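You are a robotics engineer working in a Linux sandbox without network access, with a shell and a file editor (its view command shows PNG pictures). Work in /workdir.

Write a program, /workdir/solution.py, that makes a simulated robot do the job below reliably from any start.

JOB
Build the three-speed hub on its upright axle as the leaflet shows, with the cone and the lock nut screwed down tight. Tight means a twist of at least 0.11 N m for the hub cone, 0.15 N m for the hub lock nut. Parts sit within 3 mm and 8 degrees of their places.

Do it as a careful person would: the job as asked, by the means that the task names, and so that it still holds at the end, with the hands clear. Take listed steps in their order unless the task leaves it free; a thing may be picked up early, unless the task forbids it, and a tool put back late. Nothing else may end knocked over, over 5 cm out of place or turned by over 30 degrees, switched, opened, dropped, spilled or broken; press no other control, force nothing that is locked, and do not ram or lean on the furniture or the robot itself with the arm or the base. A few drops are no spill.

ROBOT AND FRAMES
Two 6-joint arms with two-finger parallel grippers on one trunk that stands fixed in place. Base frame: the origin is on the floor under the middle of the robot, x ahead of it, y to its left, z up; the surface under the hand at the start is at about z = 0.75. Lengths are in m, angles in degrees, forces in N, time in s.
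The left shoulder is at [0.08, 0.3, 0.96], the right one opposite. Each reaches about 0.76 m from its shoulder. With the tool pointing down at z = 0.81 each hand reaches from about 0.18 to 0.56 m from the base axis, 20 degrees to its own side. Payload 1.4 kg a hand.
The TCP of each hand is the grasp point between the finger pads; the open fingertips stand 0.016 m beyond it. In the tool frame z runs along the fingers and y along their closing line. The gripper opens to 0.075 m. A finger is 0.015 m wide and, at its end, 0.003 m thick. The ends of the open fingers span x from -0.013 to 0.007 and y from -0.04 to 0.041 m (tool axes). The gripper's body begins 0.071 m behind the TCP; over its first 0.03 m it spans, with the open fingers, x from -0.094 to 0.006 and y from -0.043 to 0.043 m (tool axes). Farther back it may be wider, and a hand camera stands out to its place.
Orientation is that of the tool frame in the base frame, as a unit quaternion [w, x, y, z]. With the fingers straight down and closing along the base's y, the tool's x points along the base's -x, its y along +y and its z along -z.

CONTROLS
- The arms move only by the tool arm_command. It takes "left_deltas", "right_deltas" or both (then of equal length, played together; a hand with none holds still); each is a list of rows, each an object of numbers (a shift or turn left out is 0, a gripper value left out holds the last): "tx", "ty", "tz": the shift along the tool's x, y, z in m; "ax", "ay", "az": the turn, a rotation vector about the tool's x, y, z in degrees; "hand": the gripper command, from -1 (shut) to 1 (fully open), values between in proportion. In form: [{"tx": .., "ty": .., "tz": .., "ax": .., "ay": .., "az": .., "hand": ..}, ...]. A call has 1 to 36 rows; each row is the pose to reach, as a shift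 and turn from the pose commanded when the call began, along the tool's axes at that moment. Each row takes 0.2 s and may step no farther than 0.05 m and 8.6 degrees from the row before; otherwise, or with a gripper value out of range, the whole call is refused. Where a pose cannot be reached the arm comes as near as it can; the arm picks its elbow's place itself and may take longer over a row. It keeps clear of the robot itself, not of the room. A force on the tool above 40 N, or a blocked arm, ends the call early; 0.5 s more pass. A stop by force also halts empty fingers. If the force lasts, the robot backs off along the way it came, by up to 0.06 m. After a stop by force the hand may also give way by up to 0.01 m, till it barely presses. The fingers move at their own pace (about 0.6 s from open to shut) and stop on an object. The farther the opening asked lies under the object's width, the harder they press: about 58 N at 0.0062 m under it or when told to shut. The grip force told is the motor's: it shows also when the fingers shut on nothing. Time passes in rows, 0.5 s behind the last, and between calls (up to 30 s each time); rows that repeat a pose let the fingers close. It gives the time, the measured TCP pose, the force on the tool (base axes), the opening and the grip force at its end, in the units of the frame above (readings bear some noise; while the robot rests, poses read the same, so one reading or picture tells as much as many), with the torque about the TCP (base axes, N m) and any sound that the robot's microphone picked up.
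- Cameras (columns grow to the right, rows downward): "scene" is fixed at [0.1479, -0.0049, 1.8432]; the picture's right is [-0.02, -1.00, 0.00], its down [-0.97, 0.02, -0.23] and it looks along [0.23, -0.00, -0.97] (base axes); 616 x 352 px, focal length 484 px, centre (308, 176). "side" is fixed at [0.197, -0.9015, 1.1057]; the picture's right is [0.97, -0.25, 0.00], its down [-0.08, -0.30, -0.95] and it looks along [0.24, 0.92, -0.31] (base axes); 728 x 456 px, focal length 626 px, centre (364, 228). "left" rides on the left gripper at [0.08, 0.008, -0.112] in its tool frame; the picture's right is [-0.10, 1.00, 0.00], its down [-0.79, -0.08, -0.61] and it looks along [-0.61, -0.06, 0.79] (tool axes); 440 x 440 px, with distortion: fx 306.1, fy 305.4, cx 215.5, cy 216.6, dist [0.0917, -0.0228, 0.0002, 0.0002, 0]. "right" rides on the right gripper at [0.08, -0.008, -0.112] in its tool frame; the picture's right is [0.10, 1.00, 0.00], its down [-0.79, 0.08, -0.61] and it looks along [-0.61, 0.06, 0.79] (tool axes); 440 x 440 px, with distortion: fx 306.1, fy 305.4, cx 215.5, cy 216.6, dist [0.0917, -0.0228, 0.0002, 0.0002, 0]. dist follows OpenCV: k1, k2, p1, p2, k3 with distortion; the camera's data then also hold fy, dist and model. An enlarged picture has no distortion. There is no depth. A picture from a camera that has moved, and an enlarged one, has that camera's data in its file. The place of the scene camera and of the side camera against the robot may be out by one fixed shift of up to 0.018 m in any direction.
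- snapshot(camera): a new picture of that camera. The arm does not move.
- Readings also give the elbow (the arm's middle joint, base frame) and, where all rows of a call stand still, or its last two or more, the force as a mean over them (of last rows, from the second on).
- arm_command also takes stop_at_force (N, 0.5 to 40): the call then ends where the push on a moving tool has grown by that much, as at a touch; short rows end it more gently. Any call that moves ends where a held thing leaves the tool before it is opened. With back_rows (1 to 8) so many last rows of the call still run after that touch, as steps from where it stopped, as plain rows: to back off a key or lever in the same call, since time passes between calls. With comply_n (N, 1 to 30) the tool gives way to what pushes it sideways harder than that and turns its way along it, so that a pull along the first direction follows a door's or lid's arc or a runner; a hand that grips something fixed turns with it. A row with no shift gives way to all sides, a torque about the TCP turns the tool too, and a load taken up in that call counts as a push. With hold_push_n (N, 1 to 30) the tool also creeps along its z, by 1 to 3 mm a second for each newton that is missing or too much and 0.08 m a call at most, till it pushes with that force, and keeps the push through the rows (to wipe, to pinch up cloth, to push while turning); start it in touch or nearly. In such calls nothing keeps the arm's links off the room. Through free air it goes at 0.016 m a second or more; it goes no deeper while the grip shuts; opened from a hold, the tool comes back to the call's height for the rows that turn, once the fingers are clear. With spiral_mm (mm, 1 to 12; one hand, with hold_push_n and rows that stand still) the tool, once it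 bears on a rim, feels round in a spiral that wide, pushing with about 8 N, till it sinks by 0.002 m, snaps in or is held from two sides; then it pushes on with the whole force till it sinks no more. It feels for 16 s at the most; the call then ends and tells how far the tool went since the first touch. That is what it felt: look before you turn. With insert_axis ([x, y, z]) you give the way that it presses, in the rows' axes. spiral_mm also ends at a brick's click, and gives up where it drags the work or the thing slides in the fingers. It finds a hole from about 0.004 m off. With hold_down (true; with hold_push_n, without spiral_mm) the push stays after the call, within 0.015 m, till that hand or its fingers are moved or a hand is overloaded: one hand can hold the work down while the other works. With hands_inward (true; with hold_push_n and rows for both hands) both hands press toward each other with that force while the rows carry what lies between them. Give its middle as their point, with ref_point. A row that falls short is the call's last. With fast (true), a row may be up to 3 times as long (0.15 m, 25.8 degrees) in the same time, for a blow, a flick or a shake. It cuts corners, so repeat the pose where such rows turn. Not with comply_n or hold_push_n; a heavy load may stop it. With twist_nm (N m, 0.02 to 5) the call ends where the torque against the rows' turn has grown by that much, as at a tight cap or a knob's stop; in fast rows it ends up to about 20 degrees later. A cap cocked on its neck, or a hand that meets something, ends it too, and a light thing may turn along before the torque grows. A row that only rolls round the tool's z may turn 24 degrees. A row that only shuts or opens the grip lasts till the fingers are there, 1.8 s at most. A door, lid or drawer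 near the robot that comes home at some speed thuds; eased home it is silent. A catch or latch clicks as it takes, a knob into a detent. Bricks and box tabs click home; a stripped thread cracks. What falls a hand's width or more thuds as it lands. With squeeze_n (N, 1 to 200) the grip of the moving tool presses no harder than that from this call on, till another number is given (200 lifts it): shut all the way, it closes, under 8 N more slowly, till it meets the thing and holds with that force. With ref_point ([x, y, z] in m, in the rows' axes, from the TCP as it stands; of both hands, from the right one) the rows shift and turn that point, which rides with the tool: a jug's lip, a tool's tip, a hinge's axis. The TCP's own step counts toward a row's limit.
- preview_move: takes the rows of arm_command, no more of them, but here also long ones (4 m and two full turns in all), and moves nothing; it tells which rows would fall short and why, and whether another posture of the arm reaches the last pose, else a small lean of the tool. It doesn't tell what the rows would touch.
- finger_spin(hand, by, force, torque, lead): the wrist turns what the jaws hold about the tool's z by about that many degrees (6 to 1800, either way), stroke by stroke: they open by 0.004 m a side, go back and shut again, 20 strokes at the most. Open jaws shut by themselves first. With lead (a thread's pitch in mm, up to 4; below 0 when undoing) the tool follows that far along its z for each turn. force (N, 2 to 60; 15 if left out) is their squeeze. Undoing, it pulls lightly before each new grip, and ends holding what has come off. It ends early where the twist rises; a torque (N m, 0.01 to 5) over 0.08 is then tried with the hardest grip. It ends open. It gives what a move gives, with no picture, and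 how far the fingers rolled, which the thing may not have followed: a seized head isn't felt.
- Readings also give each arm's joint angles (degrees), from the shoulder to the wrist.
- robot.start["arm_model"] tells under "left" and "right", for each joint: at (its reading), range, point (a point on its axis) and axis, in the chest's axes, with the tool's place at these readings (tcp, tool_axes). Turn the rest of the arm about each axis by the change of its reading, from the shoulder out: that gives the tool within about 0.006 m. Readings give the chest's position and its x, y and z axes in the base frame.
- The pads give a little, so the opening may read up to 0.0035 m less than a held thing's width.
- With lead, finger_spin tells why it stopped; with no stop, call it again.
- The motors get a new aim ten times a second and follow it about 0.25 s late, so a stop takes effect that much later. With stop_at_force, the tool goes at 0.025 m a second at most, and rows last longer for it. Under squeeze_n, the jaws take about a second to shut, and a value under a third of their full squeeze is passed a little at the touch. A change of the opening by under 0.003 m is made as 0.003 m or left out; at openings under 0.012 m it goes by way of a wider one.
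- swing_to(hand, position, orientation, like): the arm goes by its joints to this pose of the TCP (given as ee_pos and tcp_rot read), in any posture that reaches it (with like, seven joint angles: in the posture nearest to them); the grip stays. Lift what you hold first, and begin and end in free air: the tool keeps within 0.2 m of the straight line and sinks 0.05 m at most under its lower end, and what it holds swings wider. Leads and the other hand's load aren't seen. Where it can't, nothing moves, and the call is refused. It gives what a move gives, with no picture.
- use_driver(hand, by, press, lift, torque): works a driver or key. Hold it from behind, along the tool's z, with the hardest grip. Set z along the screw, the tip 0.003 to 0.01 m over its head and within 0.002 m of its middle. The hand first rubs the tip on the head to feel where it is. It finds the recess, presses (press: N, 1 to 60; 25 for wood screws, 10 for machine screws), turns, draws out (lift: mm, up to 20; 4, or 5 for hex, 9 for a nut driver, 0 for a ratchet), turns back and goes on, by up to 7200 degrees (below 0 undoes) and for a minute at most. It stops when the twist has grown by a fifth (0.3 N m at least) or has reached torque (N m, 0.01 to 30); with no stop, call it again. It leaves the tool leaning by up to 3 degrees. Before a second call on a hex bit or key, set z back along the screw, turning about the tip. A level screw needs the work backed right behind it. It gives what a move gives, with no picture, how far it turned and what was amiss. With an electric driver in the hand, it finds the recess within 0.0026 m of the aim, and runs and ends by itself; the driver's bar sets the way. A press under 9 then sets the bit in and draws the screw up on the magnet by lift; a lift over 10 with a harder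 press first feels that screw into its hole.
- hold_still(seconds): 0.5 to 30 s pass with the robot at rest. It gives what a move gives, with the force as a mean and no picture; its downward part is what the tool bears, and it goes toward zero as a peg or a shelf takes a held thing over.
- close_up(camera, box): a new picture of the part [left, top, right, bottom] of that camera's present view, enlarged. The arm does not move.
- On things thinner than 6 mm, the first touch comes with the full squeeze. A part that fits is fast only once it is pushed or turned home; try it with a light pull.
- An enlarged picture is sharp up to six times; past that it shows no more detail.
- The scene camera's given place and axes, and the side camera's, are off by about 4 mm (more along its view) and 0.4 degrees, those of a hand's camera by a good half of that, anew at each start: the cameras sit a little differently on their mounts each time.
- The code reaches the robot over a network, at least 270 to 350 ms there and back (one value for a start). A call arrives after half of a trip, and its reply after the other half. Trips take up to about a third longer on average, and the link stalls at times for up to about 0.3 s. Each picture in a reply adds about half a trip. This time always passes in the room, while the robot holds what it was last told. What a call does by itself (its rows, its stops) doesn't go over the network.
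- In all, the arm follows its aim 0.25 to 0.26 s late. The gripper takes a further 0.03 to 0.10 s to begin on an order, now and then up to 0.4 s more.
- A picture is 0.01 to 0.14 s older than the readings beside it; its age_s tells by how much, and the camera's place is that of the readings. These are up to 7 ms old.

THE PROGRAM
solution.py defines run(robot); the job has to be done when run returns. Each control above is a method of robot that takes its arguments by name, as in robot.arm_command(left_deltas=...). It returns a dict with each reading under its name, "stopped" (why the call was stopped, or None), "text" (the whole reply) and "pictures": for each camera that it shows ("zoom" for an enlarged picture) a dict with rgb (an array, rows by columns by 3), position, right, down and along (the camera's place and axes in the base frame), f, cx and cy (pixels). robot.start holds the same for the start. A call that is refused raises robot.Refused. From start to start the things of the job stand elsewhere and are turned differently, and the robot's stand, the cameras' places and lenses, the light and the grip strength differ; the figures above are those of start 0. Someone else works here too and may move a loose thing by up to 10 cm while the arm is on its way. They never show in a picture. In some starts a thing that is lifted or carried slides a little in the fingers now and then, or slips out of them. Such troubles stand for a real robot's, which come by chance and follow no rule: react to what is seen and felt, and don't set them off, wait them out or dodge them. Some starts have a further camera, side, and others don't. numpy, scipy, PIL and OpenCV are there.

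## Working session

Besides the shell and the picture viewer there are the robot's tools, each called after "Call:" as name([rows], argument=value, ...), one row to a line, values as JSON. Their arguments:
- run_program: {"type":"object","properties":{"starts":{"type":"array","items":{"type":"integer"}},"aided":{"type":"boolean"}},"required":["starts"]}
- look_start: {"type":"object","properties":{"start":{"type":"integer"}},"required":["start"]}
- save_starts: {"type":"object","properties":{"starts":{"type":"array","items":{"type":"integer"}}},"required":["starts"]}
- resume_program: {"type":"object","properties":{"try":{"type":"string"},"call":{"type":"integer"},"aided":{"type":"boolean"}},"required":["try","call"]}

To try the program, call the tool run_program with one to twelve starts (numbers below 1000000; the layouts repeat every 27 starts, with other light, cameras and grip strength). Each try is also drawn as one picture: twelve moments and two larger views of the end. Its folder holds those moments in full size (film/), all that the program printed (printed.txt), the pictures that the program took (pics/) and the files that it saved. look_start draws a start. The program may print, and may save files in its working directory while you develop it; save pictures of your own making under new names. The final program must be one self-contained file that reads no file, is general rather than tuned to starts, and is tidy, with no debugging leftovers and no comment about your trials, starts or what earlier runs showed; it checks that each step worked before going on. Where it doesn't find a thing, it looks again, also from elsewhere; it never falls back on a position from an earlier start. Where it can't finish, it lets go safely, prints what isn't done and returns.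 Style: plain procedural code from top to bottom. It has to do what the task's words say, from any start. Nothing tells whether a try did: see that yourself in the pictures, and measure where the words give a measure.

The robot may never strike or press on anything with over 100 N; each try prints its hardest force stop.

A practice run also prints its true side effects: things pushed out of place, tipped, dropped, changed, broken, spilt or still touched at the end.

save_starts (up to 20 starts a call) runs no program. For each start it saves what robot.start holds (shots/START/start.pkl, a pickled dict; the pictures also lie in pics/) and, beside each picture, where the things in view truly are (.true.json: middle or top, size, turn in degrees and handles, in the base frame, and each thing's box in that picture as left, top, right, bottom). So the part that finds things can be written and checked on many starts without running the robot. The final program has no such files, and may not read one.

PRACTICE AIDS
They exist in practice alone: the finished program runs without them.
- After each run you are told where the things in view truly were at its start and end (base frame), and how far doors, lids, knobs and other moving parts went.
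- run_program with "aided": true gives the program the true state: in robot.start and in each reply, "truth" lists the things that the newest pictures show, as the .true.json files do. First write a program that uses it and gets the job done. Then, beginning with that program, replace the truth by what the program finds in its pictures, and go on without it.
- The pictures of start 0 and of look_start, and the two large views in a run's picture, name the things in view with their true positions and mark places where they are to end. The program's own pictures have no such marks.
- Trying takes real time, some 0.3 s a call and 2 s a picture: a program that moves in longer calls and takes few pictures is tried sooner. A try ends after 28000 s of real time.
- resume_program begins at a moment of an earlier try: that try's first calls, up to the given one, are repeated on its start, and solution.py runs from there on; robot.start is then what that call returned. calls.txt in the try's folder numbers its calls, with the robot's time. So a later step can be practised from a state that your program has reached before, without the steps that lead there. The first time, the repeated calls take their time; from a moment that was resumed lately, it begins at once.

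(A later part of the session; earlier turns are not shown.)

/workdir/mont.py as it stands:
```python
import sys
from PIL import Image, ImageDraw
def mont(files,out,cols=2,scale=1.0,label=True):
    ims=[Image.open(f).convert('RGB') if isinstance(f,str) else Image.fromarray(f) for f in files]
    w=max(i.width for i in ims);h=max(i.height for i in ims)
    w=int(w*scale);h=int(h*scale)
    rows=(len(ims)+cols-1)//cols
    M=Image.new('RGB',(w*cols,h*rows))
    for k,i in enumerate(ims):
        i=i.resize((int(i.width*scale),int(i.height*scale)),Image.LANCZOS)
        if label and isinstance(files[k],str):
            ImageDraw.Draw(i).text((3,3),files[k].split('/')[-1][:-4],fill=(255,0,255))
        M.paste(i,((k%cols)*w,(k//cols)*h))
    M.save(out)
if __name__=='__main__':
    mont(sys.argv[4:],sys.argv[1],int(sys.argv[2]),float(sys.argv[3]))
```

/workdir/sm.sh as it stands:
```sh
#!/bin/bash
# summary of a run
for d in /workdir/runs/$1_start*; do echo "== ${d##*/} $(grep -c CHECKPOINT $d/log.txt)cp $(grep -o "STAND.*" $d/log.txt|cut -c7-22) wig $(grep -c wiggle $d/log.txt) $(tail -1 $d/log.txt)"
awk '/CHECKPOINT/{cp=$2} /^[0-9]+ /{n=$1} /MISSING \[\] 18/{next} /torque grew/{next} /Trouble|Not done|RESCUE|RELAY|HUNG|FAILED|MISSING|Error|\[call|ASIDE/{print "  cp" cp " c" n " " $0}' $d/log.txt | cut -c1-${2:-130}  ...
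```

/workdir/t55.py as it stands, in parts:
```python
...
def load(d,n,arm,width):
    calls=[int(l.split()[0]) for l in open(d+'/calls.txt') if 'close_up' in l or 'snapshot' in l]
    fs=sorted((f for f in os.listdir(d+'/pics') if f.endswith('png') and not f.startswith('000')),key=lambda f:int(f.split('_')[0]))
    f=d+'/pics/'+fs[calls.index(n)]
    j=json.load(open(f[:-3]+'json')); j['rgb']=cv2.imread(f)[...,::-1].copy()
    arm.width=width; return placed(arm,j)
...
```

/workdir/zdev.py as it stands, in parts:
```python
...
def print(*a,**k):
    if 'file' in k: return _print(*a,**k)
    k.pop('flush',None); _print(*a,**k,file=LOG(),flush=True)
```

Call:
run_program(starts=[146,148,149,151,153,150,159,157,136,139,141,144])

```text
start 146: the program ran to its end; ended at 2406 s after 1455 calls; force stops 0; side effects: none; picture: runs/040_start146/film.png
truly, at the start (base frame, m): large hub ball cage middle [0.463, -0.236, 0.753], turned 37.0 degrees; sprocket driver middle [0.401, -0.052, 0.762], turned -86.0 degrees; brass ball ring middle [0.619, 0.203, 0.756], turned -27.0 degrees; red clutch spring middle [0.312, 0.082, 0.754], turned 167.0 degrees; sliding clutch middle [0.401, 0.078, 0.754], turned -118.0 degrees; planet carrier middle [0.34, 0.183, 0.764], turned -55.0 degrees; toothed gear ring middle [0.533, -0.295, 0.771], turned 1.0 degrees; pawl plate middle [0.452, 0.21, 0.759], turned -24.0 degrees; hub shell middle [0.491, -0.393, 0.792], turned 167.0 degrees; small hub ball cage middle [0.354, -0.314, 0.753], turned 150.0 degrees; green axle spacer middle [0.591, 0.049, 0.754], turned -141.0 degrees; planet gear middle [0.337, -0.238, 0.756], turned 172.0 degrees; planet gear middle [0.375, 0.306, 0.756], turned -27.0 degrees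; planet gear middle [0.46, 0.296, 0.756], turned -134.0 degrees; blue pawl middle [0.458, -0.089, 0.755], turned -100.0 degrees; blue pawl middle [0.54, 0.056, 0.755], turned -88.0 degrees
truly, at the end (base frame, m): large hub ball cage middle [0.495, -0.005, 0.782], turned 50.0 degrees; sprocket driver middle [0.495, -0.005, 0.793], turned -102.0 degrees; brass ball ring middle [0.495, -0.005, 0.795], turned -73.0 degrees; red clutch spring middle [0.495, -0.005, 0.81], turned -173.0 degrees; sliding clutch middle [0.495, -0.005, 0.819], turned -163.0 degrees; planet carrier middle [0.495, -0.005, 0.836], turned -44.0 degrees; toothed gear ring middle [0.495, -0.006, 0.822], turned 24.0 degrees; pawl plate middle [0.495, -0.006, 0.851], turned -165.0 degrees; hub shell middle [0.495, -0.005, 0.835], turned -158.0 degrees; small hub ball cage middle [0.495, -0.005, 0.876], turned 170.0 degrees; green axle spacer middle [0.494, -0.005, 0.895], turned -135.0 degrees; planet gear middle [0.505, 0.005, 0.837], turned -1.0 degrees; planet gear middle [0.481, -0.002, 0.837], turned -42.0 degrees; planet gear middle [0.499, -0.019, 0.837], turned -20.0 degrees; blue pawl middle [0.508, 0.003, 0.855], turned 18.0 degrees; blue pawl middle [0.482, -0.015, 0.855], turned -165.0 degrees

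start 148: the program ran to its end; ended at 2134 s after 1364 calls; force stops 0; side effects: none; picture: runs/040_start148/film.png
truly, at the start (base frame, m): large hub ball cage middle [0.28, 0.127, 0.753], turned 50.0 degrees; sprocket driver middle [0.473, 0.281, 0.762], turned 93.0 degrees; brass ball ring middle [0.628, 0.334, 0.756], turned -153.0 degrees; red clutch spring middle [0.414, 0.104, 0.754], turned 58.0 degrees; sliding clutch middle [0.352, 0.288, 0.754], turned -142.0 degrees; planet carrier middle [0.557, 0.127, 0.764], turned 84.0 degrees; toothed gear ring middle [0.438, -0.195, 0.771], turned -10.0 degrees; pawl plate middle [0.3, -0.005, 0.759], turned 135.0 degrees; hub shell middle [0.272, -0.138, 0.792], turned 94.0 degrees; small hub ball cage middle [0.556, 0.04, 0.753], turned 53.0 degrees; green axle spacer middle [0.426, -0.083, 0.754], turned 11.0 degrees; planet gear middle [0.504, 0.033, 0.756], turned -8.0 degrees; planet gear middle [0.46, -0.137, 0.756], turned -144.0 degrees; planet gear middle [0.423, 0.063, 0.756], turned -78.0 degrees; blue pawl middle [0.35, 0.107, 0.755], turned -41.0 degrees; blue pawl middle [0.338, -0.134, 0.755], turned 94.0 degrees
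truly, at the end (base frame, m): large hub ball cage middle [0.445, -0.005, 0.782], turned -2.0 degrees; sprocket driver middle [0.445, -0.005, 0.793], turned 75.0 degrees; brass ball ring middle [0.445, -0.005, 0.795], turned -171.0 degrees; red clutch spring middle [0.445, -0.005, 0.81], turned 98.0 degrees; sliding clutch middle [0.445, -0.005, 0.819], turned -130.0 degrees; planet carrier middle [0.445, -0.005, 0.836], turned 93.0 degrees; toothed gear ring middle [0.444, -0.005, 0.822], turned -2.0 degrees; pawl plate middle [0.445, -0.005, 0.851], turned -26.0 degrees; hub shell middle [0.445, -0.005, 0.835], turned 70.0 degrees; small hub ball cage middle [0.445, -0.005, 0.876], turned 65.0 degrees; green axle spacer middle [0.445, -0.005, 0.895], turned -55.0 degrees; planet gear middle [0.451, 0.008, 0.837], turned -75.0 degrees; planet gear middle [0.43, -0.005, 0.837], turned -96.0 degrees; planet gear middle [0.452, -0.017, 0.837], turned 128.0 degrees; blue pawl middle [0.46, -0.006, 0.855], turned -23.0 degrees; blue pawl middle [0.429, -0.003, 0.855], turned 155.0 degrees

start 149: the program ran to its end; ended at 2358 s after 1424 calls; force stops 0; side effects: none; picture: runs/040_start149/film.png
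truly, at the start (base frame, m): large hub ball cage middle [0.584, 0.028, 0.753], turned -162.0 degrees; sprocket driver middle [0.533, 0.26, 0.762], turned 148.0 degrees; brass ball ring middle [0.541, 0.157, 0.756], turned 127.0 degrees; red clutch spring middle [0.393, 0.12, 0.754], turned -100.0 degrees; sliding clutch middle [0.433, 0.231, 0.754], turned 8.0 degrees; planet carrier middle [0.494, 0.388, 0.764], turned -142.0 degrees; toothed gear ring middle [0.362, -0.157, 0.771], turned -145.0 degrees; pawl plate middle [0.511, -0.186, 0.759], turned 121.0 degrees; hub shell middle [0.695, -0.235, 0.792], turned -102.0 degrees; small hub ball cage middle [0.608, -0.234, 0.753], turned -164.0 degrees; green axle spacer middle [0.546, -0.024, 0.754], turned -176.0 degrees; planet gear middle [0.432, 0.385, 0.756], turned -160.0 degrees; planet gear middle [0.273, -0.005, 0.756], turned 23.0 degrees; planet gear middle [0.381, 0.163, 0.756], turned 2.0 degrees; blue pawl middle [0.383, -0.091, 0.755], turned 100.0 degrees; hub cone middle [0.511, -0.268, 0.755], turned 101.0 degrees
truly, at the end (base frame, m): large hub ball cage middle [0.495, 0.045, 0.782], turned -125.0 degrees; sprocket driver middle [0.495, 0.045, 0.793], turned 140.0 degrees; brass ball ring middle [0.495, 0.045, 0.795], turned 126.0 degrees; red clutch spring middle [0.494, 0.045, 0.81], turned -94.0 degrees; sliding clutch middle [0.495, 0.045, 0.819], turned -45.0 degrees; planet carrier middle [0.495, 0.045, 0.836], turned 90.0 degrees; toothed gear ring middle [0.494, 0.045, 0.822], turned -146.0 degrees; pawl plate middle [0.495, 0.045, 0.851], turned -29.0 degrees; hub shell middle [0.495, 0.045, 0.835], turned -75.0 degrees; small hub ball cage middle [0.495, 0.045, 0.876],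 turned -146.0 degrees; green axle spacer middle [0.495, 0.045, 0.895], turned 175.0 degrees; planet gear middle [0.501, 0.033, 0.837], turned -50.0 degrees; planet gear middle [0.48, 0.045, 0.837], turned -49.0 degrees; planet gear middle [0.502, 0.057, 0.837], turned -93.0 degrees; hub cone middle [0.495, 0.045, 0.886], turned 138.0 degrees; hub lock nut middle [0.495, 0.045, 0.903], turned -179.0 degrees

start 151: the program ran to its end; ended at 2299 s after 1447 calls; force stops 0; side effects: none; picture: runs/040_start151/film.png
truly, at the start (base frame, m): large hub ball cage middle [0.478, 0.412, 0.753], turned -156.0 degrees; sprocket driver middle [0.615, 0.176, 0.762], turned -51.0 degrees; brass ball ring middle [0.575, 0.348, 0.756], turned 111.0 degrees; red clutch spring middle [0.403, -0.107, 0.754], turned 5.0 degrees; sliding clutch middle [0.535, 0.158, 0.754], turned 160.0 degrees; planet carrier middle [0.591, -0.119, 0.764], turned -124.0 degrees; toothed gear ring middle [0.555, -0.013, 0.771], turned -69.0 degrees; pawl plate middle [0.626, -0.306, 0.759], turned 175.0 degrees; hub shell middle [0.348, -0.185, 0.792], turned -6.0 degrees; small hub ball cage middle [0.584, -0.232, 0.753], turned 138.0 degrees; green axle spacer middle [0.291, 0.018, 0.754], turned 156.0 degrees; planet gear middle [0.423, 0.123, 0.756], turned -80.0 degrees; planet gear middle [0.402, 0.324, 0.756], turned -153.0 degrees; blue pawl middle [0.538, -0.262, 0.755], turned 169.0 degrees; hub cone middle [0.385, 0.156, 0.755], turned -172.0 degrees; hub lock nut middle [0.405, 0.047, 0.754], turned 42.0 degrees
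truly, at the end (base frame, m): large hub ball cage middle [0.495, 0.045, 0.782], turned 166.0 degrees; sprocket driver middle [0.495, 0.045, 0.793], turned -66.0 degrees; brass ball ring middle [0.495, 0.045, 0.795], turned 102.0 degrees; red clutch spring middle [0.495, 0.045, 0.81], turned 42.0 degrees; sliding clutch middle [0.495, 0.045, 0.819], turned -170.0 degrees; planet carrier middle [0.495, 0.045, 0.836], turned -100.0 degrees; toothed gear ring middle [0.494, 0.045, 0.822], turned -80.0 degrees; pawl plate middle [0.495, 0.045, 0.851], turned 20.0 degrees; hub shell middle [0.495, 0.045, 0.835], turned 5.0 degrees; small hub ball cage middle [0.495, 0.045, 0.876], turned 159.0 degrees; green axle spacer middle [0.495, 0.044, 0.895], turned -161.0 degrees; planet gear middle [0.509, 0.043, 0.837], turned 93.0 degrees; planet gear middle [0.49, 0.059, 0.837], turned 124.0 degrees; blue pawl middle [0.482, 0.035, 0.855], turned -160.0 degrees; blue pawl middle [0.508, 0.055, 0.855], turned 23.0 degrees; hub cone middle [0.495, 0.045, 0.886], turned -168.0 degrees

start 153: the program ran to its end; ended at 2436 s after 1511 calls; force stops 0; side effects: none; picture: runs/040_start153/film.png
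truly, at the start (base frame, m): large hub ball cage middle [0.608, 0.103, 0.753], turned 44.0 degrees; sprocket driver middle [0.575, 0.323, 0.762], turned -20.0 degrees; brass ball ring middle [0.463, 0.412, 0.756], turned -146.0 degrees; red clutch spring middle [0.344, 0.193, 0.754], turned -179.0 degrees; sliding clutch middle [0.494, 0.241, 0.754], turned 46.0 degrees; planet carrier middle [0.685, 0.387, 0.764], turned 128.0 degrees; toothed gear ring middle [0.409, 0.137, 0.771], turned 145.0 degrees; pawl plate middle [0.387, 0.275, 0.759], turned -159.0 degrees; hub shell middle [0.433, -0.222, 0.792], turned 77.0 degrees; small hub ball cage middle [0.525, -0.029, 0.753], turned 9.0 degrees; green axle spacer middle [0.599, -0.21, 0.754], turned 161.0 degrees; planet gear middle [0.618, 0.253, 0.756], turned -144.0 degrees; planet gear middle [0.448, 0.077, 0.756], turned 84.0 degrees; planet gear middle [0.38, 0.492, 0.756], turned 134.0 degrees; blue pawl middle [0.563, -0.051, 0.755], turned -60.0 degrees; blue pawl middle [0.435, -0.06, 0.755], turned -65.0 degrees
truly, at the end (base frame, m): sprocket driver middle [0.495, 0.095, 0.793], turned -39.0 degrees; brass ball ring middle [0.496, 0.095, 0.795], turned 179.0 degrees; red clutch spring middle [0.495, 0.095, 0.81], turned -157.0 degrees; sliding clutch middle [0.495, 0.095, 0.819], turned 41.0 degrees; planet carrier middle [0.495, 0.095, 0.836], turned 22.0 degrees; toothed gear ring middle [0.495, 0.095, 0.822], turned 152.0 degrees; pawl plate middle [0.495, 0.095, 0.851], turned 22.0 degrees; hub shell middle [0.495, 0.095, 0.835], turned 107.0 degrees; green axle spacer middle [0.496, 0.095, 0.895], turned -172.0 degrees; planet gear middle [0.486, 0.084, 0.837], turned -95.0 degrees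; planet gear middle [0.509, 0.093, 0.837], turned -110.0 degrees; planet gear middle [0.49, 0.109, 0.837], turned 32.0 degrees; blue pawl middle [0.483, 0.085, 0.855], turned -156.0 degrees; blue pawl middle [0.508, 0.106, 0.855], turned 22.0 degrees; hub cone middle [0.495, 0.095, 0.886], turned -13.0 degrees; hub lock nut middle [0.31, 0.063, 0.759], turned 63.0 degrees

start 150: the program ran to its end; ended at 2353 s after 1450 calls; force stops 0; side effects: none; picture: runs/040_start150/film.png
truly, at the start (base frame, m): large hub ball cage middle [0.401, 0.252, 0.753], turned 78.0 degrees; sprocket driver middle [0.525, 0.262, 0.762], turned -45.0 degrees; brass ball ring middle [0.482, 0.412, 0.756], turned -78.0 degrees; red clutch spring middle [0.557, -0.055, 0.754], turned -97.0 degrees; sliding clutch middle [0.441, 0.189, 0.754], turned 161.0 degrees; planet carrier middle [0.26, 0.028, 0.764], turned -176.0 degrees; toothed gear ring middle [0.435, -0.161, 0.771], turned -44.0 degrees; pawl plate middle [0.417, -0.236, 0.759], turned -72.0 degrees; hub shell middle [0.262, -0.071, 0.792], turned 85.0 degrees; small hub ball cage middle [0.494, 0.141, 0.753], turned 75.0 degrees; green axle spacer middle [0.314, 0.073, 0.754], turned 107.0 degrees; planet gear middle [0.348, -0.089, 0.756], turned 98.0 degrees; planet gear middle [0.294, 0.272, 0.756], turned 112.0 degrees; planet gear middle [0.389, 0.136, 0.756], turned -5.0 degrees; blue pawl middle [0.497, -0.236, 0.755], turned -5.0 degrees; blue pawl middle [0.568, 0.046, 0.755], turned 31.0 degrees
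truly, at the end (base frame, m): large hub ball cage middle [0.445, 0.045, 0.782], turned 110.0 degrees; sprocket driver middle [0.445, 0.045, 0.793], turned -53.0 degrees; brass ball ring middle [0.445, 0.045, 0.795], turned -101.0 degrees; red clutch spring middle [0.445, 0.045, 0.81], turned -84.0 degrees; sliding clutch middle [0.445, 0.045, 0.819], turned -138.0 degrees; planet carrier middle [0.445, 0.045, 0.836], turned -81.0 degrees; toothed gear ring middle [0.445, 0.045, 0.822], turned -40.0 degrees; pawl plate middle [0.444, 0.045, 0.851], turned 159.0 degrees; hub shell middle [0.445, 0.045, 0.835], turned 131.0 degrees; small hub ball cage middle [0.445, 0.045, 0.876], turned 92.0 degrees; green axle spacer middle [0.445, 0.045, 0.895], turned 142.0 degrees; planet gear middle [0.459, 0.047, 0.837], turned -146.0 degrees; planet gear middle [0.436, 0.056, 0.837], turned 116.0 degrees; planet gear middle [0.439, 0.032, 0.837], turned 11.0 degrees; blue pawl middle [0.461, 0.044, 0.855], turned -21.0 degrees; blue pawl middle [0.428, 0.045, 0.855], turned 160.0 degrees

start 159: the program ran to its end; ended at 1347 s after 866 calls; force stops 0; side effects: none; picture: runs/040_start159/film.png
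truly, at the start (base frame, m): large hub ball cage middle [0.511, 0.121, 0.753], turned 101.0 degrees; sprocket driver middle [0.433, 0.319, 0.762], turned -176.0 degrees; brass ball ring middle [0.501, 0.416, 0.756], turned -12.0 degrees; red clutch spring middle [0.314, 0.116, 0.754], turned 154.0 degrees; sliding clutch middle [0.295, 0.356, 0.754], turned -32.0 degrees; planet carrier middle [0.428, 0.06, 0.764], turned 156.0 degrees; toothed gear ring middle [0.483, -0.288, 0.771], turned -52.0 degrees; pawl plate middle [0.602, 0.085, 0.759], turned 91.0 degrees; hub shell middle [0.669, -0.277, 0.792], turned 64.0 degrees; small hub ball cage middle [0.354, -0.019, 0.753], turned -115.0 degrees; green axle spacer middle [0.506, -0.057, 0.754], turned -100.0 degrees; planet gear middle [0.367, 0.279, 0.756], turned -80.0 degrees; planet gear middle [0.573, 0.326, 0.756], turned -120.0 degrees; blue pawl middle [0.54, 0.062, 0.755], turned 155.0 degrees; hub cone middle [0.361, -0.138, 0.755], turned 69.0 degrees; hub lock nut middle [0.599, -0.072, 0.754], turned -153.0 degrees
truly, at the end (base frame, m): large hub ball cage middle [0.495, 0.045, 0.782], turned 160.0 degrees; sprocket driver middle [0.495, 0.045, 0.793], turned 157.0 degrees; brass ball ring middle [0.495, 0.044, 0.795], turned -52.0 degrees; red clutch spring middle [0.495, 0.045, 0.81], turned 179.0 degrees; sliding clutch middle [0.495, 0.045, 0.819], turned -169.0 degrees; planet carrier middle [0.495, 0.045, 0.836], turned 26.0 degrees; toothed gear ring middle [0.495, 0.044, 0.822], turned -23.0 degrees; pawl plate middle [0.495, 0.045, 0.851], turned 148.0 degrees; hub shell middle [0.669, -0.277, 0.792], turned 64.0 degrees; small hub ball cage middle [0.354, -0.019, 0.753], turned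 -115.0 degrees; green axle spacer middle [0.506, -0.057, 0.754], turned -100.0 degrees; planet gear middle [0.509, 0.044, 0.837], turned 103.0 degrees; planet gear middle [0.487, 0.034, 0.837], turned -71.0 degrees; blue pawl middle [0.54, 0.062, 0.755], turned 155.0 degrees; blue pawl middle [0.479, 0.049, 0.855], turned 148.0 degrees; hub cone middle [0.361, -0.138, 0.755], turned 69.0 degrees

start 157: the program ran to its end; ended at 2579 s after 1588 calls; force stops 0; side effects: none; picture: runs/040_start157/film.png
truly, at the start (base frame, m): large hub ball cage middle [0.43, -0.136, 0.753], turned 38.0 degrees; sprocket driver middle [0.306, 0.203, 0.762], turned 38.0 degrees; brass ball ring middle [0.458, 0.25, 0.756], turned -106.0 degrees; red clutch spring middle [0.375, -0.137, 0.754], turned 144.0 degrees; sliding clutch middle [0.505, -0.057, 0.754], turned 61.0 degrees; planet carrier middle [0.343, 0.364, 0.764], turned -44.0 degrees; toothed gear ring middle [0.54, -0.348, 0.771], turned 29.0 degrees; pawl plate middle [0.395, 0.155, 0.759], turned 165.0 degrees; hub shell middle [0.561, -0.447, 0.792], turned 52.0 degrees; small hub ball cage middle [0.519, -0.199, 0.753], turned -120.0 degrees; green axle spacer middle [0.472, -0.372, 0.754], turned 133.0 degrees; planet gear middle [0.505, -0.106, 0.756], turned 180.0 degrees; planet gear middle [0.241, 0.046, 0.756], turned -52.0 degrees; planet gear middle [0.429, 0.1, 0.756], turned -96.0 degrees; blue pawl middle [0.277, -0.001, 0.755], turned 4.0 degrees; hub cone middle [0.443, -0.256, 0.755], turned 23.0 degrees
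truly, at the end (base frame, m): large hub ball cage middle [0.445, -0.055, 0.782], turned -19.0 degrees; sprocket driver middle [0.445, -0.055, 0.793], turned 75.0 degrees; brass ball ring middle [0.445, -0.055, 0.795], turned -176.0 degrees; red clutch spring middle [0.445, -0.055, 0.81], turned 128.0 degrees; sliding clutch middle [0.445, -0.055, 0.819], turned -143.0 degrees; planet carrier middle [0.445, -0.055, 0.836], turned -29.0 degrees; toothed gear ring middle [0.445, -0.055, 0.822], turned 52.0 degrees; pawl plate middle [0.445, -0.055, 0.851], turned -30.0 degrees; hub shell middle [0.445, -0.055, 0.835], turned 88.0 degrees; small hub ball cage middle [0.445, -0.055, 0.876], turned -118.0 degrees; green axle spacer middle [0.445, -0.055, 0.895], turned 151.0 degrees; planet gear middle [0.452, -0.042, 0.837], turned 27.0 degrees; planet gear middle [0.431, -0.056, 0.837], turned 33.0 degrees; planet gear middle [0.453, -0.067, 0.837], turned -26.0 degrees; blue pawl middle [0.43, -0.052, 0.855], turned 150.0 degrees; blue pawl middle [0.461, -0.058, 0.855], turned -28.0 degrees

start 136: the program ran to its end; ended at 2173 s after 1346 calls; force stops 0; side effects: none; picture: runs/040_start136/film.png
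truly, at the start (base frame, m): large hub ball cage middle [0.229, 0.26, 0.753], turned -20.0 degrees; sprocket driver middle [0.463, 0.133, 0.762], turned 166.0 degrees; brass ball ring middle [0.33, 0.386, 0.756], turned 57.0 degrees; red clutch spring middle [0.591, 0.263, 0.754], turned 163.0 degrees; sliding clutch middle [0.502, -0.035, 0.754], turned -65.0 degrees; planet carrier middle [0.396, 0.297, 0.764], turned 58.0 degrees; toothed gear ring middle [0.294, 0.108, 0.771], turned -141.0 degrees; pawl plate middle [0.519, -0.356, 0.759], turned 11.0 degrees; hub shell middle [0.334, -0.277, 0.792], turned 92.0 degrees; small hub ball cage middle [0.451, -0.165, 0.753], turned -147.0 degrees; green axle spacer middle [0.327, -0.382, 0.754], turned -96.0 degrees; planet gear middle [0.301, -0.204, 0.756], turned 33.0 degrees; planet gear middle [0.41, -0.072, 0.756], turned 57.0 degrees; planet gear middle [0.507, 0.334, 0.756], turned 39.0 degrees; blue pawl middle [0.403, 0.023, 0.755], turned 11.0 degrees; blue pawl middle [0.515, -0.265, 0.755], turned 7.0 degrees
truly, at the end (base frame, m): large hub ball cage middle [0.445, -0.005, 0.782], turned 60.0 degrees; sprocket driver middle [0.445, -0.005, 0.793], turned 174.0 degrees; brass ball ring middle [0.445, -0.005, 0.795], turned -12.0 degrees; red clutch spring middle [0.446, -0.005, 0.81], turned 144.0 degrees; sliding clutch middle [0.445, -0.005, 0.819], turned 174.0 degrees; planet carrier middle [0.445, -0.005, 0.836], turned 31.0 degrees; toothed gear ring middle [0.445, -0.005, 0.822], turned 177.0 degrees; pawl plate middle [0.445, -0.005, 0.851], turned 152.0 degrees; hub shell middle [0.445, -0.005, 0.835], turned 120.0 degrees; small hub ball cage middle [0.445, -0.005, 0.876], turned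 -152.0 degrees; green axle spacer middle [0.445, -0.005, 0.895], turned -65.0 degrees; planet gear middle [0.459, -0.005, 0.837], turned -81.0 degrees; planet gear middle [0.437, -0.017, 0.837], turned 45.0 degrees; planet gear middle [0.438, 0.007, 0.837], turned -22.0 degrees; blue pawl middle [0.429, -0.003, 0.855], turned 153.0 degrees; blue pawl middle [0.46, -0.007, 0.855], turned -21.0 degrees

start 139: the program ran to its end; ended at 2362 s after 1466 calls; force stops 0; side effects: none; picture: runs/040_start139/film.png
truly, at the start (base frame, m): large hub ball cage middle [0.521, -0.019, 0.753], turned -146.0 degrees; sprocket driver middle [0.281, 0.369, 0.762], turned 65.0 degrees; brass ball ring middle [0.4, 0.411, 0.756], turned -141.0 degrees; red clutch spring middle [0.483, 0.205, 0.754], turned -54.0 degrees; sliding clutch middle [0.53, 0.081, 0.754], turned 172.0 degrees; planet carrier middle [0.514, 0.31, 0.764], turned 1.0 degrees; toothed gear ring middle [0.45, -0.027, 0.771], turned -49.0 degrees; pawl plate middle [0.562, 0.217, 0.759], turned 24.0 degrees; hub shell middle [0.371, -0.248, 0.792], turned -91.0 degrees; small hub ball cage middle [0.384, 0.039, 0.753], turned 85.0 degrees; green axle spacer middle [0.305, 0.021, 0.754], turned -109.0 degrees; planet gear middle [0.294, 0.25, 0.756], turned -77.0 degrees; planet gear middle [0.391, -0.098, 0.756], turned -163.0 degrees; planet gear middle [0.269, 0.303, 0.756], turned 144.0 degrees; blue pawl middle [0.365, 0.172, 0.755], turned -48.0 degrees; blue pawl middle [0.341, 0.206, 0.755], turned -46.0 degrees
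truly, at the end (base frame, m): sprocket driver middle [0.445, 0.095, 0.793], turned -10.0 degrees; brass ball ring middle [0.445, 0.095, 0.795], turned -170.0 degrees; red clutch spring middle [0.445, 0.095, 0.81], turned -47.0 degrees; planet carrier middle [0.445, 0.095, 0.836], turned 79.0 degrees; toothed gear ring middle [0.445, 0.095, 0.822], turned -18.0 degrees; pawl plate middle [0.444, 0.095, 0.851], turned -161.0 degrees; hub shell middle [0.445, 0.095, 0.835], turned -76.0 degrees; small hub ball cage middle [0.445, 0.095, 0.876], turned 81.0 degrees; green axle spacer middle [0.444, 0.095, 0.895], turned -56.0 degrees; planet gear middle [0.454, 0.106, 0.837], turned -140.0 degrees; planet gear middle [0.45, 0.082, 0.837], turned -88.0 degrees; planet gear middle [0.43, 0.097, 0.837], turned 74.0 degrees; blue pawl middle [0.457, 0.105, 0.855], turned 20.0 degrees; blue pawl middle [0.431, 0.085, 0.855], turned -162.0 degrees; hub cone middle [0.445, 0.095, 0.886], turned -22.0 degrees; hub lock nut middle [0.445, 0.095, 0.903], turned -171.0 degrees

start 141: the program ran to its end; ended at 2563 s after 1628 calls; force stops 0; side effects: none; picture: runs/040_start141/film.png
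truly, at the start (base frame, m): large hub ball cage middle [0.432, 0.305, 0.753], turned -77.0 degrees; sprocket driver middle [0.313, 0.014, 0.762], turned 10.0 degrees; brass ball ring middle [0.366, 0.253, 0.756], turned 87.0 degrees; red clutch spring middle [0.284, 0.392, 0.754], turned 100.0 degrees; sliding clutch middle [0.286, 0.185, 0.754], turned 147.0 degrees; planet carrier middle [0.32, 0.108, 0.764], turned 111.0 degrees; toothed gear ring middle [0.411, -0.172, 0.771], turned -1.0 degrees; pawl plate middle [0.402, -0.332, 0.759], turned 14.0 degrees; hub shell middle [0.519, -0.002, 0.792], turned -135.0 degrees; small hub ball cage middle [0.348, -0.259, 0.753], turned 180.0 degrees; green axle spacer middle [0.567, -0.221, 0.754], turned -161.0 degrees; planet gear middle [0.403, -0.067, 0.756], turned -25.0 degrees; planet gear middle [0.553, 0.388, 0.756], turned -40.0 degrees; planet gear middle [0.443, 0.14, 0.756], turned 110.0 degrees; blue pawl middle [0.408, -0.117, 0.755], turned -121.0 degrees; blue pawl middle [0.486, -0.425, 0.755], turned 84.0 degrees
truly, at the end (base frame, m): large hub ball cage middle [0.445, -0.005, 0.782], turned -97.0 degrees; sprocket driver middle [0.445, -0.005, 0.793], turned -23.0 degrees; brass ball ring middle [0.445, -0.005, 0.795], turned 30.0 degrees; red clutch spring middle [0.445, -0.005, 0.81], turned 25.0 degrees; sliding clutch middle [0.445, -0.005, 0.819], turned 121.0 degrees; planet carrier middle [0.445, -0.005, 0.836], turned -162.0 degrees; toothed gear ring middle [0.444, -0.005, 0.822], turned -4.0 degrees; pawl plate middle [0.445, -0.005, 0.851], turned -162.0 degrees; hub shell middle [0.445, -0.005, 0.835], turned -179.0 degrees; small hub ball cage middle [0.445, -0.005, 0.876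], turned -179.0 degrees; green axle spacer middle [0.445, -0.005, 0.895], turned -151.0 degrees; planet gear middle [0.455, 0.005, 0.837], turned 171.0 degrees; planet gear middle [0.431, -0.002, 0.837], turned -65.0 degrees; planet gear middle [0.449, -0.019, 0.837], turned 174.0 degrees; blue pawl middle [0.432, -0.015, 0.855], turned -167.0 degrees; hub cone middle [0.445, -0.005, 0.886], turned -148.0 degrees

start 144: the program ran to its end; ended at 2165 s after 1365 calls; force stops 0; side effects: none; picture: runs/040_start144/film.png
truly, at the start (base frame, m): large hub ball cage middle [0.533, 0.025, 0.753], turned 101.0 degrees; sprocket driver middle [0.51, 0.401, 0.762], turned -131.0 degrees; brass ball ring middle [0.383, 0.272, 0.756], turned -62.0 degrees; red clutch spring middle [0.398, -0.043, 0.754], turned 31.0 degrees; sliding clutch middle [0.485, 0.09, 0.754], turned -29.0 degrees; planet carrier middle [0.306, 0.14, 0.764], turned -91.0 degrees; toothed gear ring middle [0.32, -0.048, 0.771], turned 115.0 degrees; pawl plate middle [0.511, -0.134, 0.759], turned -27.0 degrees; hub shell middle [0.576, -0.421, 0.792], turned 62.0 degrees; small hub ball cage middle [0.344, -0.263, 0.753], turned 4.0 degrees; green axle spacer middle [0.366, -0.331, 0.754], turned -35.0 degrees; planet gear middle [0.414, 0.098, 0.756], turned -60.0 degrees; planet gear middle [0.603, 0.222, 0.756], turned 173.0 degrees; planet gear middle [0.541, 0.204, 0.756], turned 42.0 degrees; blue pawl middle [0.423, -0.271, 0.755], turned -125.0 degrees; blue pawl middle [0.466, -0.078, 0.755], turned -94.0 degrees
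truly, at the end (base frame, m): sprocket driver middle [0.445, -0.005, 0.793], turned -159.0 degrees; brass ball ring middle [0.445, -0.005, 0.795], turned -72.0 degrees; red clutch spring middle [0.445, -0.005, 0.81], turned 27.0 degrees; sliding clutch middle [0.445, -0.005, 0.819], turned -47.0 degrees; planet carrier middle [0.445, -0.005, 0.836], turned -47.0 degrees; toothed gear ring middle [0.445, -0.005, 0.822], turned 81.0 degrees; pawl plate middle [0.445, -0.005, 0.851], turned -169.0 degrees; hub shell middle [0.445, -0.005, 0.835], turned 98.0 degrees; small hub ball cage middle [0.445, -0.005, 0.876], turned -20.0 degrees; green axle spacer middle [0.446, -0.005, 0.895], turned -12.0 degrees; planet gear middle [0.431, -0.001, 0.837], turned -50.0 degrees; planet gear middle [0.455, 0.004, 0.837], turned 56.0 degrees; planet gear middle [0.448, -0.019, 0.837], turned 160.0 degrees; blue pawl middle [0.459, 0.003, 0.855], turned 11.0 degrees; blue pawl middle [0.43, -0.013, 0.855], turned -168.0 degrees; hub cone middle [0.445, -0.005, 0.886], turned -85.0 degrees
```

```bash
cd /workdir; ./sm.sh 040 130 16
```

```text
== 040_start136 19cp [437.53 -7.42] wig 3 calls 1346 wall 2541 in calls 2222 cpu 175
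  cp4 c298 298 428 RELAY sliding clutch right 10 0 2.5 [300. -7.42] inf
  cp4 c310 Trouble: the right arm has no clear way.
  cp11 c709 709 1040 RELAY blue pawl right 20 270 4.0 [325.02 -28.77] inf
  cp12 c790 790 1159 RELAY blue pawl right 45 270 2.5 [325.02 -8.77] inf
  cp16 c1122 Trouble: the green spacer is not where it lay.
== 040_start139 19cp [441.09 91.16] wig 5 calls 1466 wall 2884 in calls 2563 cpu 176
  cp11 c736 736 1080 RELAY blue pawl left 20 270 4.0 [414.98 -50.19] inf
  cp12 c850 850 1247 RELAY blue pawl left 20 270 4.0 [416.32 -45.16] inf
== 040_start141 19cp [449.23 -12.37] wig 19 calls 1628 wall 3279 in calls 2926 cpu 206
  cp2 c326 Trouble: the brass ball ring does not sit right in the fingers.
  cp13 c1122 Trouble: the right arm has no clear way.
== 040_start144 19cp [441.92 -19.38] wig 1 calls 1365 wall 2531 in calls 2223 cpu 167
== 040_start146 19cp [496.14 -7.36] wig 2 calls 1455 wall 2653 in calls 2318 cpu 189
  cp12 c818 818 1227 RELAY blue pawl left 30 270 2.5 [374.98 -8.71] inf
== 040_start148 19cp [450.1 -8.26] wig 1 calls 1364 wall 2474 in calls 2141 cpu 186
  cp3 c277 Trouble: the red spring is not where it lay.
  cp10 c656 Trouble: the pawl plate lies otherwise than thought.
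  cp11 c729 729 1027 RELAY blue pawl left 20 270 4.0 [316.32 -11.94] inf
  cp12 c816 816 1154 RELAY blue pawl right 50 270 4.0 [325.02 -6.91] inf
== 040_start149 19cp [489.38 41.9] wig 3 calls 1424 wall 2766 in calls 2445 cpu 177
  cp12 c810 810 1216 RELAY blue pawl right 20 270 4.0 [365.02 63.25] inf
== 040_start150 19cp [448.18 34.64] wig 0 calls 1450 wall 2779 in calls 2462 cpu 178
  cp0 c111 Trouble: the large ball cage is not where it lay.
  cp11 c765 765 1123 RELAY blue pawl right 20 270 4.0 [345.02 -6.7] inf
  cp12 c859 859 1258 RELAY blue pawl left 35 180 4.0 [345.02 -6.7] inf
  cp14 c1068 1068 1582 HUNG small ball cage 1.82
== 040_start151 19cp [500.07 61.05] wig 13 calls 1447 wall 2831 in calls 2515 cpu 176
  cp1 c163 Trouble: the sprocket driver is not where it lay.
  cp12 c826 826 1207 RELAY blue pawl left 50 270 4.0 [294.8 121.05] inf
  cp17 c1372    [call 1373 arm_command] stopped=stopped in row 1 (left hand): the held thing left the tool; the commanded pose is 
== 040_start153 18cp [489.06 107.12] wig 1 calls 1511 wall 2717 in calls 2344 cpu 226
  cp0 c116 116 173 RESCUE lock nut left 10 300 2.5 5.4
  cp0 c116 Trouble: the left arm has no clear way.
  cp0 c119 119 181 RESCUE lock nut left 10 300 2.5 5.4
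  cp0 c119 Trouble: the left arm has no clear way.
  cp0 c120 120 186 RESCUE lock nut left -10 60 2.5 5.4
  cp0 c130 Trouble: the left arm has no clear way.
  cp0 c135    [call 137 arm_command] stopped=stopped in row 23 (left hand): the held thing left the tool; the commanded pose is no
  cp0 c135 Trouble: the lock nut slipped out of the fingers.
  cp12 c925 925 1418 RELAY blue pawl right 30 0 4.0 [376.32 10.79] inf
  cp17 c1425 Trouble: no lock nut is to be seen.
     x13
  cp17 c1509 Not done: lock nut.
== 040_start157 19cp [440.48 -57.8] wig 4 calls 1588 wall 3053 in calls 2731 cpu 190
  cp0 c103 103 154 RESCUE sliding clutch right 10 180 4.0 0
  cp0 c117 Trouble: the right arm has no clear way.
  cp2 c322 Trouble: the brass ball ring does not sit right in the fingers.
  cp5 c530 Trouble: the planet carrier is not where it lay.
  cp12 c1003 1003 1494 RELAY blue pawl left 20 180 4.0 [345.02 43.54] inf
  cp17 c1557    [call 1558 arm_command] stopped=stopped in row 3 (right hand): the held thing left the tool; the commanded pose is
== 040_start159 13cp [492.68 48.29] wig 1 calls 866 wall 1488 in calls 1175 cpu 170
  cp12 c862 Trouble: no hand can take the blue pawl.
     x13
  cp12 c862 Not done: blue pawl, hub shell, small ball cage, hub cone, green spacer, lock nut.
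```

```bash
cd /workdir && awk '/^[0-9]+ /{n=$1} n>=100&&n<=150' runs/040_start153/log.txt | cut -c1-190 | grep -v "identify\|scan"; grep "FOUND lock" runs/040_start153/log.txt; grep "FOUND blue\|STAND" runs/040_start159/log.txt runs/035_start132/log.txt
```

```text
111 165 FOUND brass ball ring [447.81 424.17] -0.0 0.74
116 173 FOUND hub shell [434.7 -213.6] 0.0 0.64
116 173 MISSING [] 18 STAND [489.06 107.12]
CHECKPOINT 0 call 116 t 172.6
116 173 RESCUE lock nut left 10 300 2.5 5.4
Trouble: the left arm has no clear way.
119 181 RESCUE lock nut left 10 300 2.5 5.4
Trouble: the left arm has no clear way.
120 186 RESCUE lock nut left -10 60 2.5 5.4
123 196 look left lock nut 0.86 [2.54 -7.48 0.32 -0.06 -0.02 -1.4]
124 198 steer [1.4 -9. -6.5] [-0.7 0.8 -0.1] [-0.7 0.8 -0.1 0.1 -0. -0.1]
126 200 steer [0.2 0.4 -1.7] [0.5 0.7 -0.5] [0.5 0.7 -0.5 0.1 -0.4 -0.1]
127 200 look left lock nut 0.86 [0.6 0.19 -0.32 -0. 0.21 0.22]
128 203 width 16.3 12.1
130 204 hand left lock nut 0.73 [0.09 -0.12 -0.5 -0.27 -0.75 -0.41]
Trouble: the left arm has no clear way.
135 218 adrift left False [11.39 -1.42 2.25 -0.55 -3.23 -0.02]
   [call 137 arm_command] stopped=stopped in row 23 (left hand): the held thing left the tool; the commanded pose is now the measured one ['heard: thud', 'stopped in row 23 (left hand): the 
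Trouble: the lock nut slipped out of the fingers.
138 227 adrift left True [-0.8 0.03 -2.87 0.18 0.19 -0.15]
91 126 FOUND lock nut [532.14 101.2] 14.84 0.65
runs/040_start159/log.txt:71 91 FOUND blue pawl [370.1 38.11] -88.08 0.79
runs/040_start159/log.txt:92 136 FOUND blue pawl [539.35 71.21] -46.05 0.58
runs/040_start159/log.txt:143 227 MISSING [] 18 STAND [492.68 48.29]
runs/035_start132/log.txt:72 87 FOUND blue pawl [536.16 65.48] -107.03 0.87
runs/035_start132/log.txt:82 109 FOUND blue pawl [369.83 37.23] -91.79 0.71
runs/035_start132/log.txt:105 155 MISSING [] 18 STAND [492.79 47.72]
```

```bash
cd /workdir && cat t71.py; sed -n 116,140p runs/040_start153/calls.txt | tr '\n' ';'; ls runs/040_start153 | grep "^n01[1-4]" | tr '\n' ' '
```

```text
exec(open('t55.py').read().split("def dataset")[0])
def note(*a): pass
def meets_body(*a): return False
d='runs/035_start132'
for cp in (0,1,12):
    job=restore(R(),d+'/cp_%d.pkl'%cp); job.tried=[]
    for p in lying(job,PAWL):
        if over_hub(job,p.pose,100):
            print(cp,middle_of(p)-job.stand[:3,3],heading(p.pose[:,0]),hemmed_in(job,p))
            for gap,low in ((4,0),(2.5,0),(1.5,0),(4,5.4),(2.5,5.4),(1.5,5.4)):
                print('  ',gap,low,[(k.arm.side[0],k.pitch,k.grip,round(k.cost,1)) for k in picks(job,p,gap,low)])
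116 173.7 s close_up;117 178.9 s arm_command;118 180.0 s swing_to;119 181.4 s arm_command;120 185.9 s arm_command;121 190.7 s arm_command;122 195.6 s arm_command;123 196.0 s close_up;124 197.9 s arm_command;125 199.1 s arm_command;126 200.2 s arm_command;127 200.5 s close_up;128 202.6 s arm_command;129 204.2 s arm_command;130 204.6 s close_up;131 206.6 s arm_command;132 209.8 s arm_command;133 212.0 s arm_command;134 214.1 s arm_command;135 218.0 s arm_command;136 219.1 s swing_to;137 225.6 s arm_command;138 227.3 s arm_command;139 228.4 s swing_to;140 231.7 s arm_command;n0110_scan.jpg n0110_scan.pkl n0111_identify50.jpg n0111_identify51.jpg n0115_scan.jpg n0115_scan.pkl n0116_identify54.jpg n0116_identify55.jpg n0123_look.jpg n0127_look.jpg n0130_hand.jpg n0143_scan.jpg n0143_scan.pkl n0144_identify62.jpg n0146_scan.jpg n0146_scan.pkl n0147_identify65.jpg n0148_identify66.jpg 
```

```bash
cd /workdir && grep -H "slipped out" runs/0{25,27,30,32,34,35,40}_start*/log.txt | cut -c1-120; ls -d runs/0{25,27,30,32,34,35,40}_start* | wc -l; grep -H "no clear way" runs/0{32,34,35,40}_start*/log.txt | wc -l;  grep -H "RESCUE" runs/0{32,34,35,40}_start*/log.txt | cut -c1-100
```

```text
runs/027_start32/log.txt:Trouble: the sprocket driver slipped out of the fingers.
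runs/030_start13/log.txt:Trouble: the sprocket driver slipped out of the fingers.
runs/030_start16/log.txt:Trouble: the brass ball ring slipped out of the fingers.
runs/030_start17/log.txt:Trouble: the gear ring slipped out of the fingers.
runs/030_start17/log.txt:Trouble: the hub cone slipped out of the fingers.
runs/030_start18/log.txt:Trouble: the red spring slipped out of the fingers.
runs/030_start20/log.txt:Trouble: the brass ball ring slipped out of the fingers.
runs/034_start60/log.txt:Trouble: the brass ball ring slipped out of the fingers.
runs/034_start61/log.txt:Trouble: the planet carrier slipped out of the fingers.
runs/034_start61/log.txt:Trouble: the hub shell slipped out of the fingers.
runs/034_start64/log.txt:Trouble: the hub cone slipped out of the fingers.
runs/035_start120/log.txt:Trouble: the hub shell slipped out of the fingers.
runs/035_start120/log.txt:Trouble: the hub cone slipped out of the fingers.
runs/035_start123/log.txt:Trouble: the pawl plate slipped out of the fingers.
runs/040_start153/log.txt:Trouble: the lock nut slipped out of the fingers.
72
18
runs/032_start18/log.txt:110 158 RESCUE lock nut left 10 300 2.5 5.4
runs/032_start18/log.txt:113 168 RESCUE lock nut left 10 300 2.5 5.4
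runs/032_start18/log.txt:114 172 RESCUE lock nut left -10 60 2.5 5.4
runs/032_start22/log.txt:106 146 RESCUE sliding clutch right 10 270 4.0 0
runs/032_start24/log.txt:118 156 RESCUE blue pawl left -10 180 4.0 5.4
runs/032_start25/log.txt:113 153 RESCUE pawl plate right 50 10 4.0 0
runs/034_start55/log.txt:114 153 RESCUE blue pawl right 0 0 4.0 5.4
runs/035_start130/log.txt:106 161 RESCUE sliding clutch right 10 270 4.0 0
runs/035_start132/log.txt:105 155 RESCUE blue pawl left -10 180 4.0 5.4
runs/035_start133/log.txt:118 176 RESCUE pawl plate right 45 0 4.0 0
runs/040_start153/log.txt:116 173 RESCUE lock nut left 10 300 2.5 5.4
runs/040_start153/log.txt:119 181 RESCUE lock nut left 10 300 2.5 5.4
runs/040_start153/log.txt:120 186 RESCUE lock nut left -10 60 2.5 5.4
runs/040_start157/log.txt:103 154 RESCUE sliding clutch right 10 180 4.0 0
```

```bash
cd /workdir && python3 mont.py m.png 3 1.0 runs/040_start153/n0123_look.jpg runs/040_start153/n0127_look.jpg runs/040_start153/n0130_hand.jpg runs/040_start159/n0092_identify*.jpg runs/035_start132/n0072_identify*.jpg; ls runs/040_start159/n0092_identify*.jpg runs/035_start132/n0072_identify*.jpg
```

```text
runs/035_start132/n0072_identify15.jpg
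runs/035_start132/n0072_identify16.jpg
runs/035_start132/n0072_identify17.jpg
runs/040_start159/n0092_identify40.jpg
runs/040_start159/n0092_identify41.jpg
runs/040_start159/n0092_identify42.jpg
```

View /workdir/m.png

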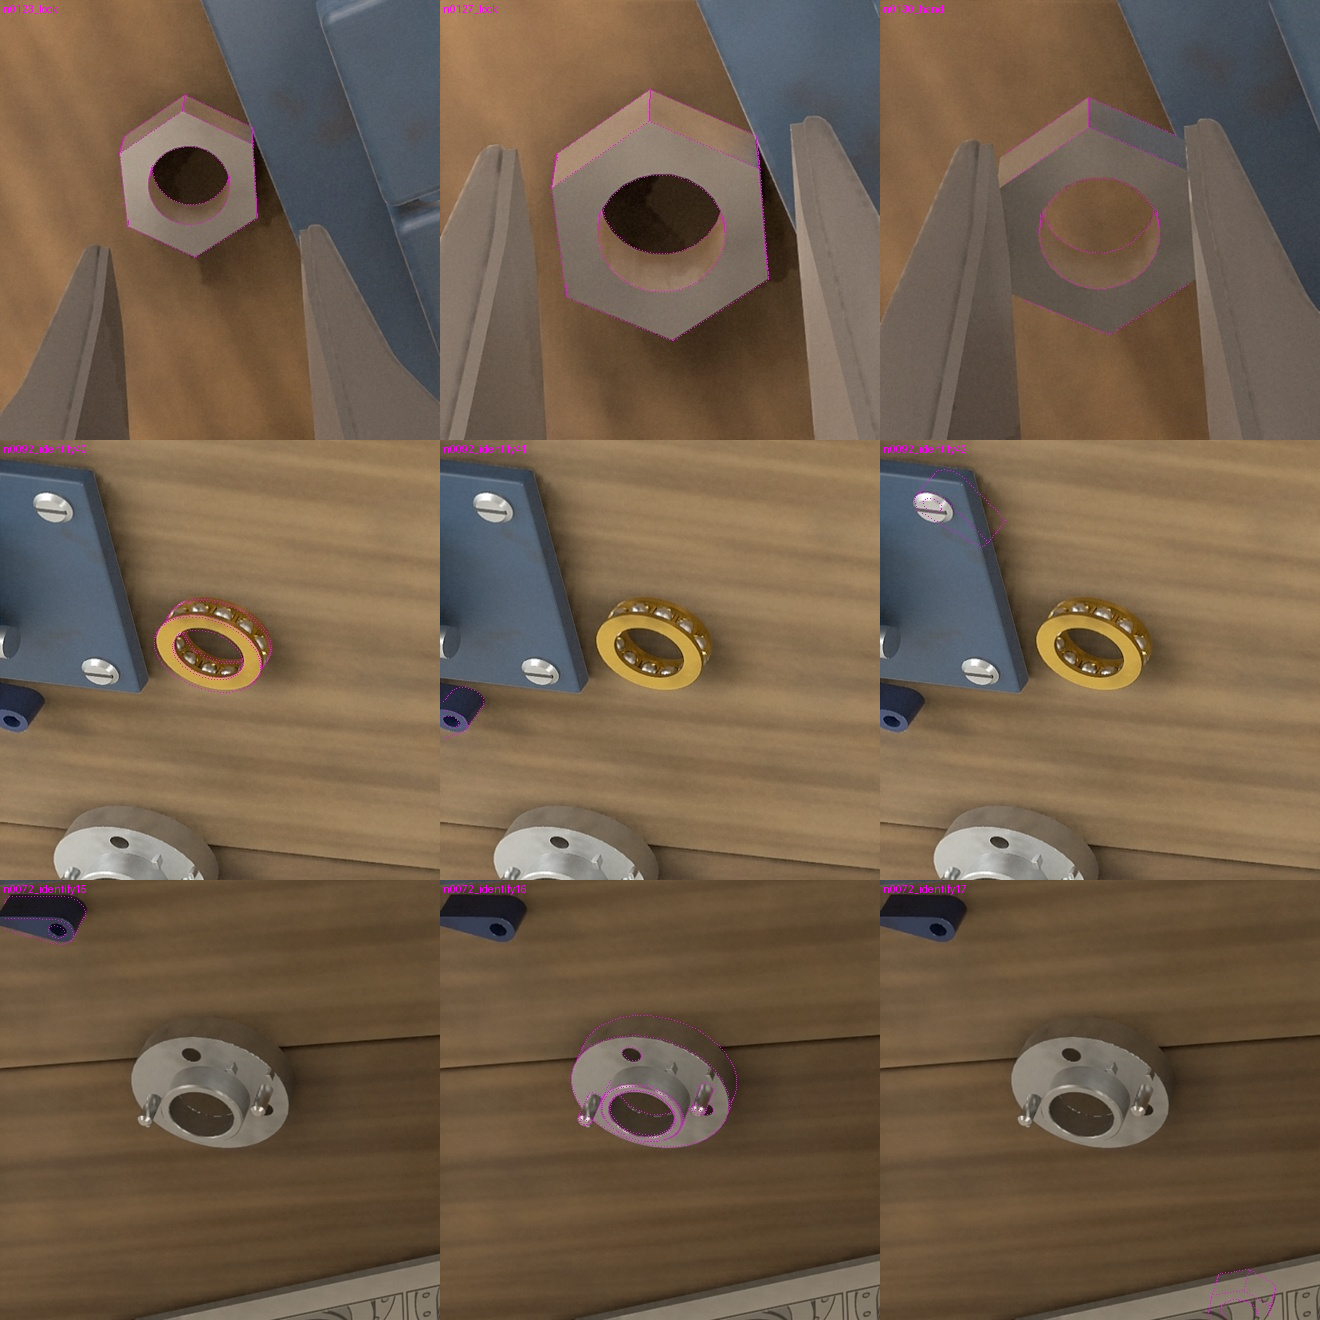

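```bash
cd /workdir && python3 - <<'E'
import json,glob,numpy as np
for s in range(27):
    T={}
    for g in glob.glob(f'shots/{s}/pics/*.true.json'):
        for t in json.load(open(g))['things']: T[(t['name'],tuple(t['centre']))]=t
    st=[t for t in T.values() if 'stand' in t['name'] or 'axle' in t['name'] and 'spacer' not in t['name']]
    if s==0: print({t['name'] for t in T.values()})
    if not st: print(s,'no stand'); continue
    c=np.array(st[0]['centre'][:2])*1000
    near=[(t['name'],tuple((np.array(t['centre'][:2])*1000-c).round().astype(int).tolist())) for t in T.values() if t is not st[0] and (np.abs(np.array(t['centre'][:2])*1000-c)<np.array([35,55])+t['size'][0]*500+22).all()]
    print(s,c,near)
E
```

```text
{'planet carrier', 'hub shell', 'planet gear', 'red clutch spring', 'large hub ball cage', 'green axle spacer', 'blue pawl', 'toothed gear ring', 'small hub ball cage', 'brass ball ring', 'pawl plate', 'sprocket driver', 'sliding clutch'}
0 no stand
1 no stand
2 no stand
3 no stand
4 no stand
5 no stand
6 no stand
7 no stand
8 no stand
9 no stand
10 no stand
11 no stand
12 no stand
13 no stand
14 no stand
15 no stand
16 no stand
17 no stand
18 no stand
19 no stand
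20 no stand
21 no stand
22 no stand
23 no stand
24 no stand
25 no stand
26 no stand
```

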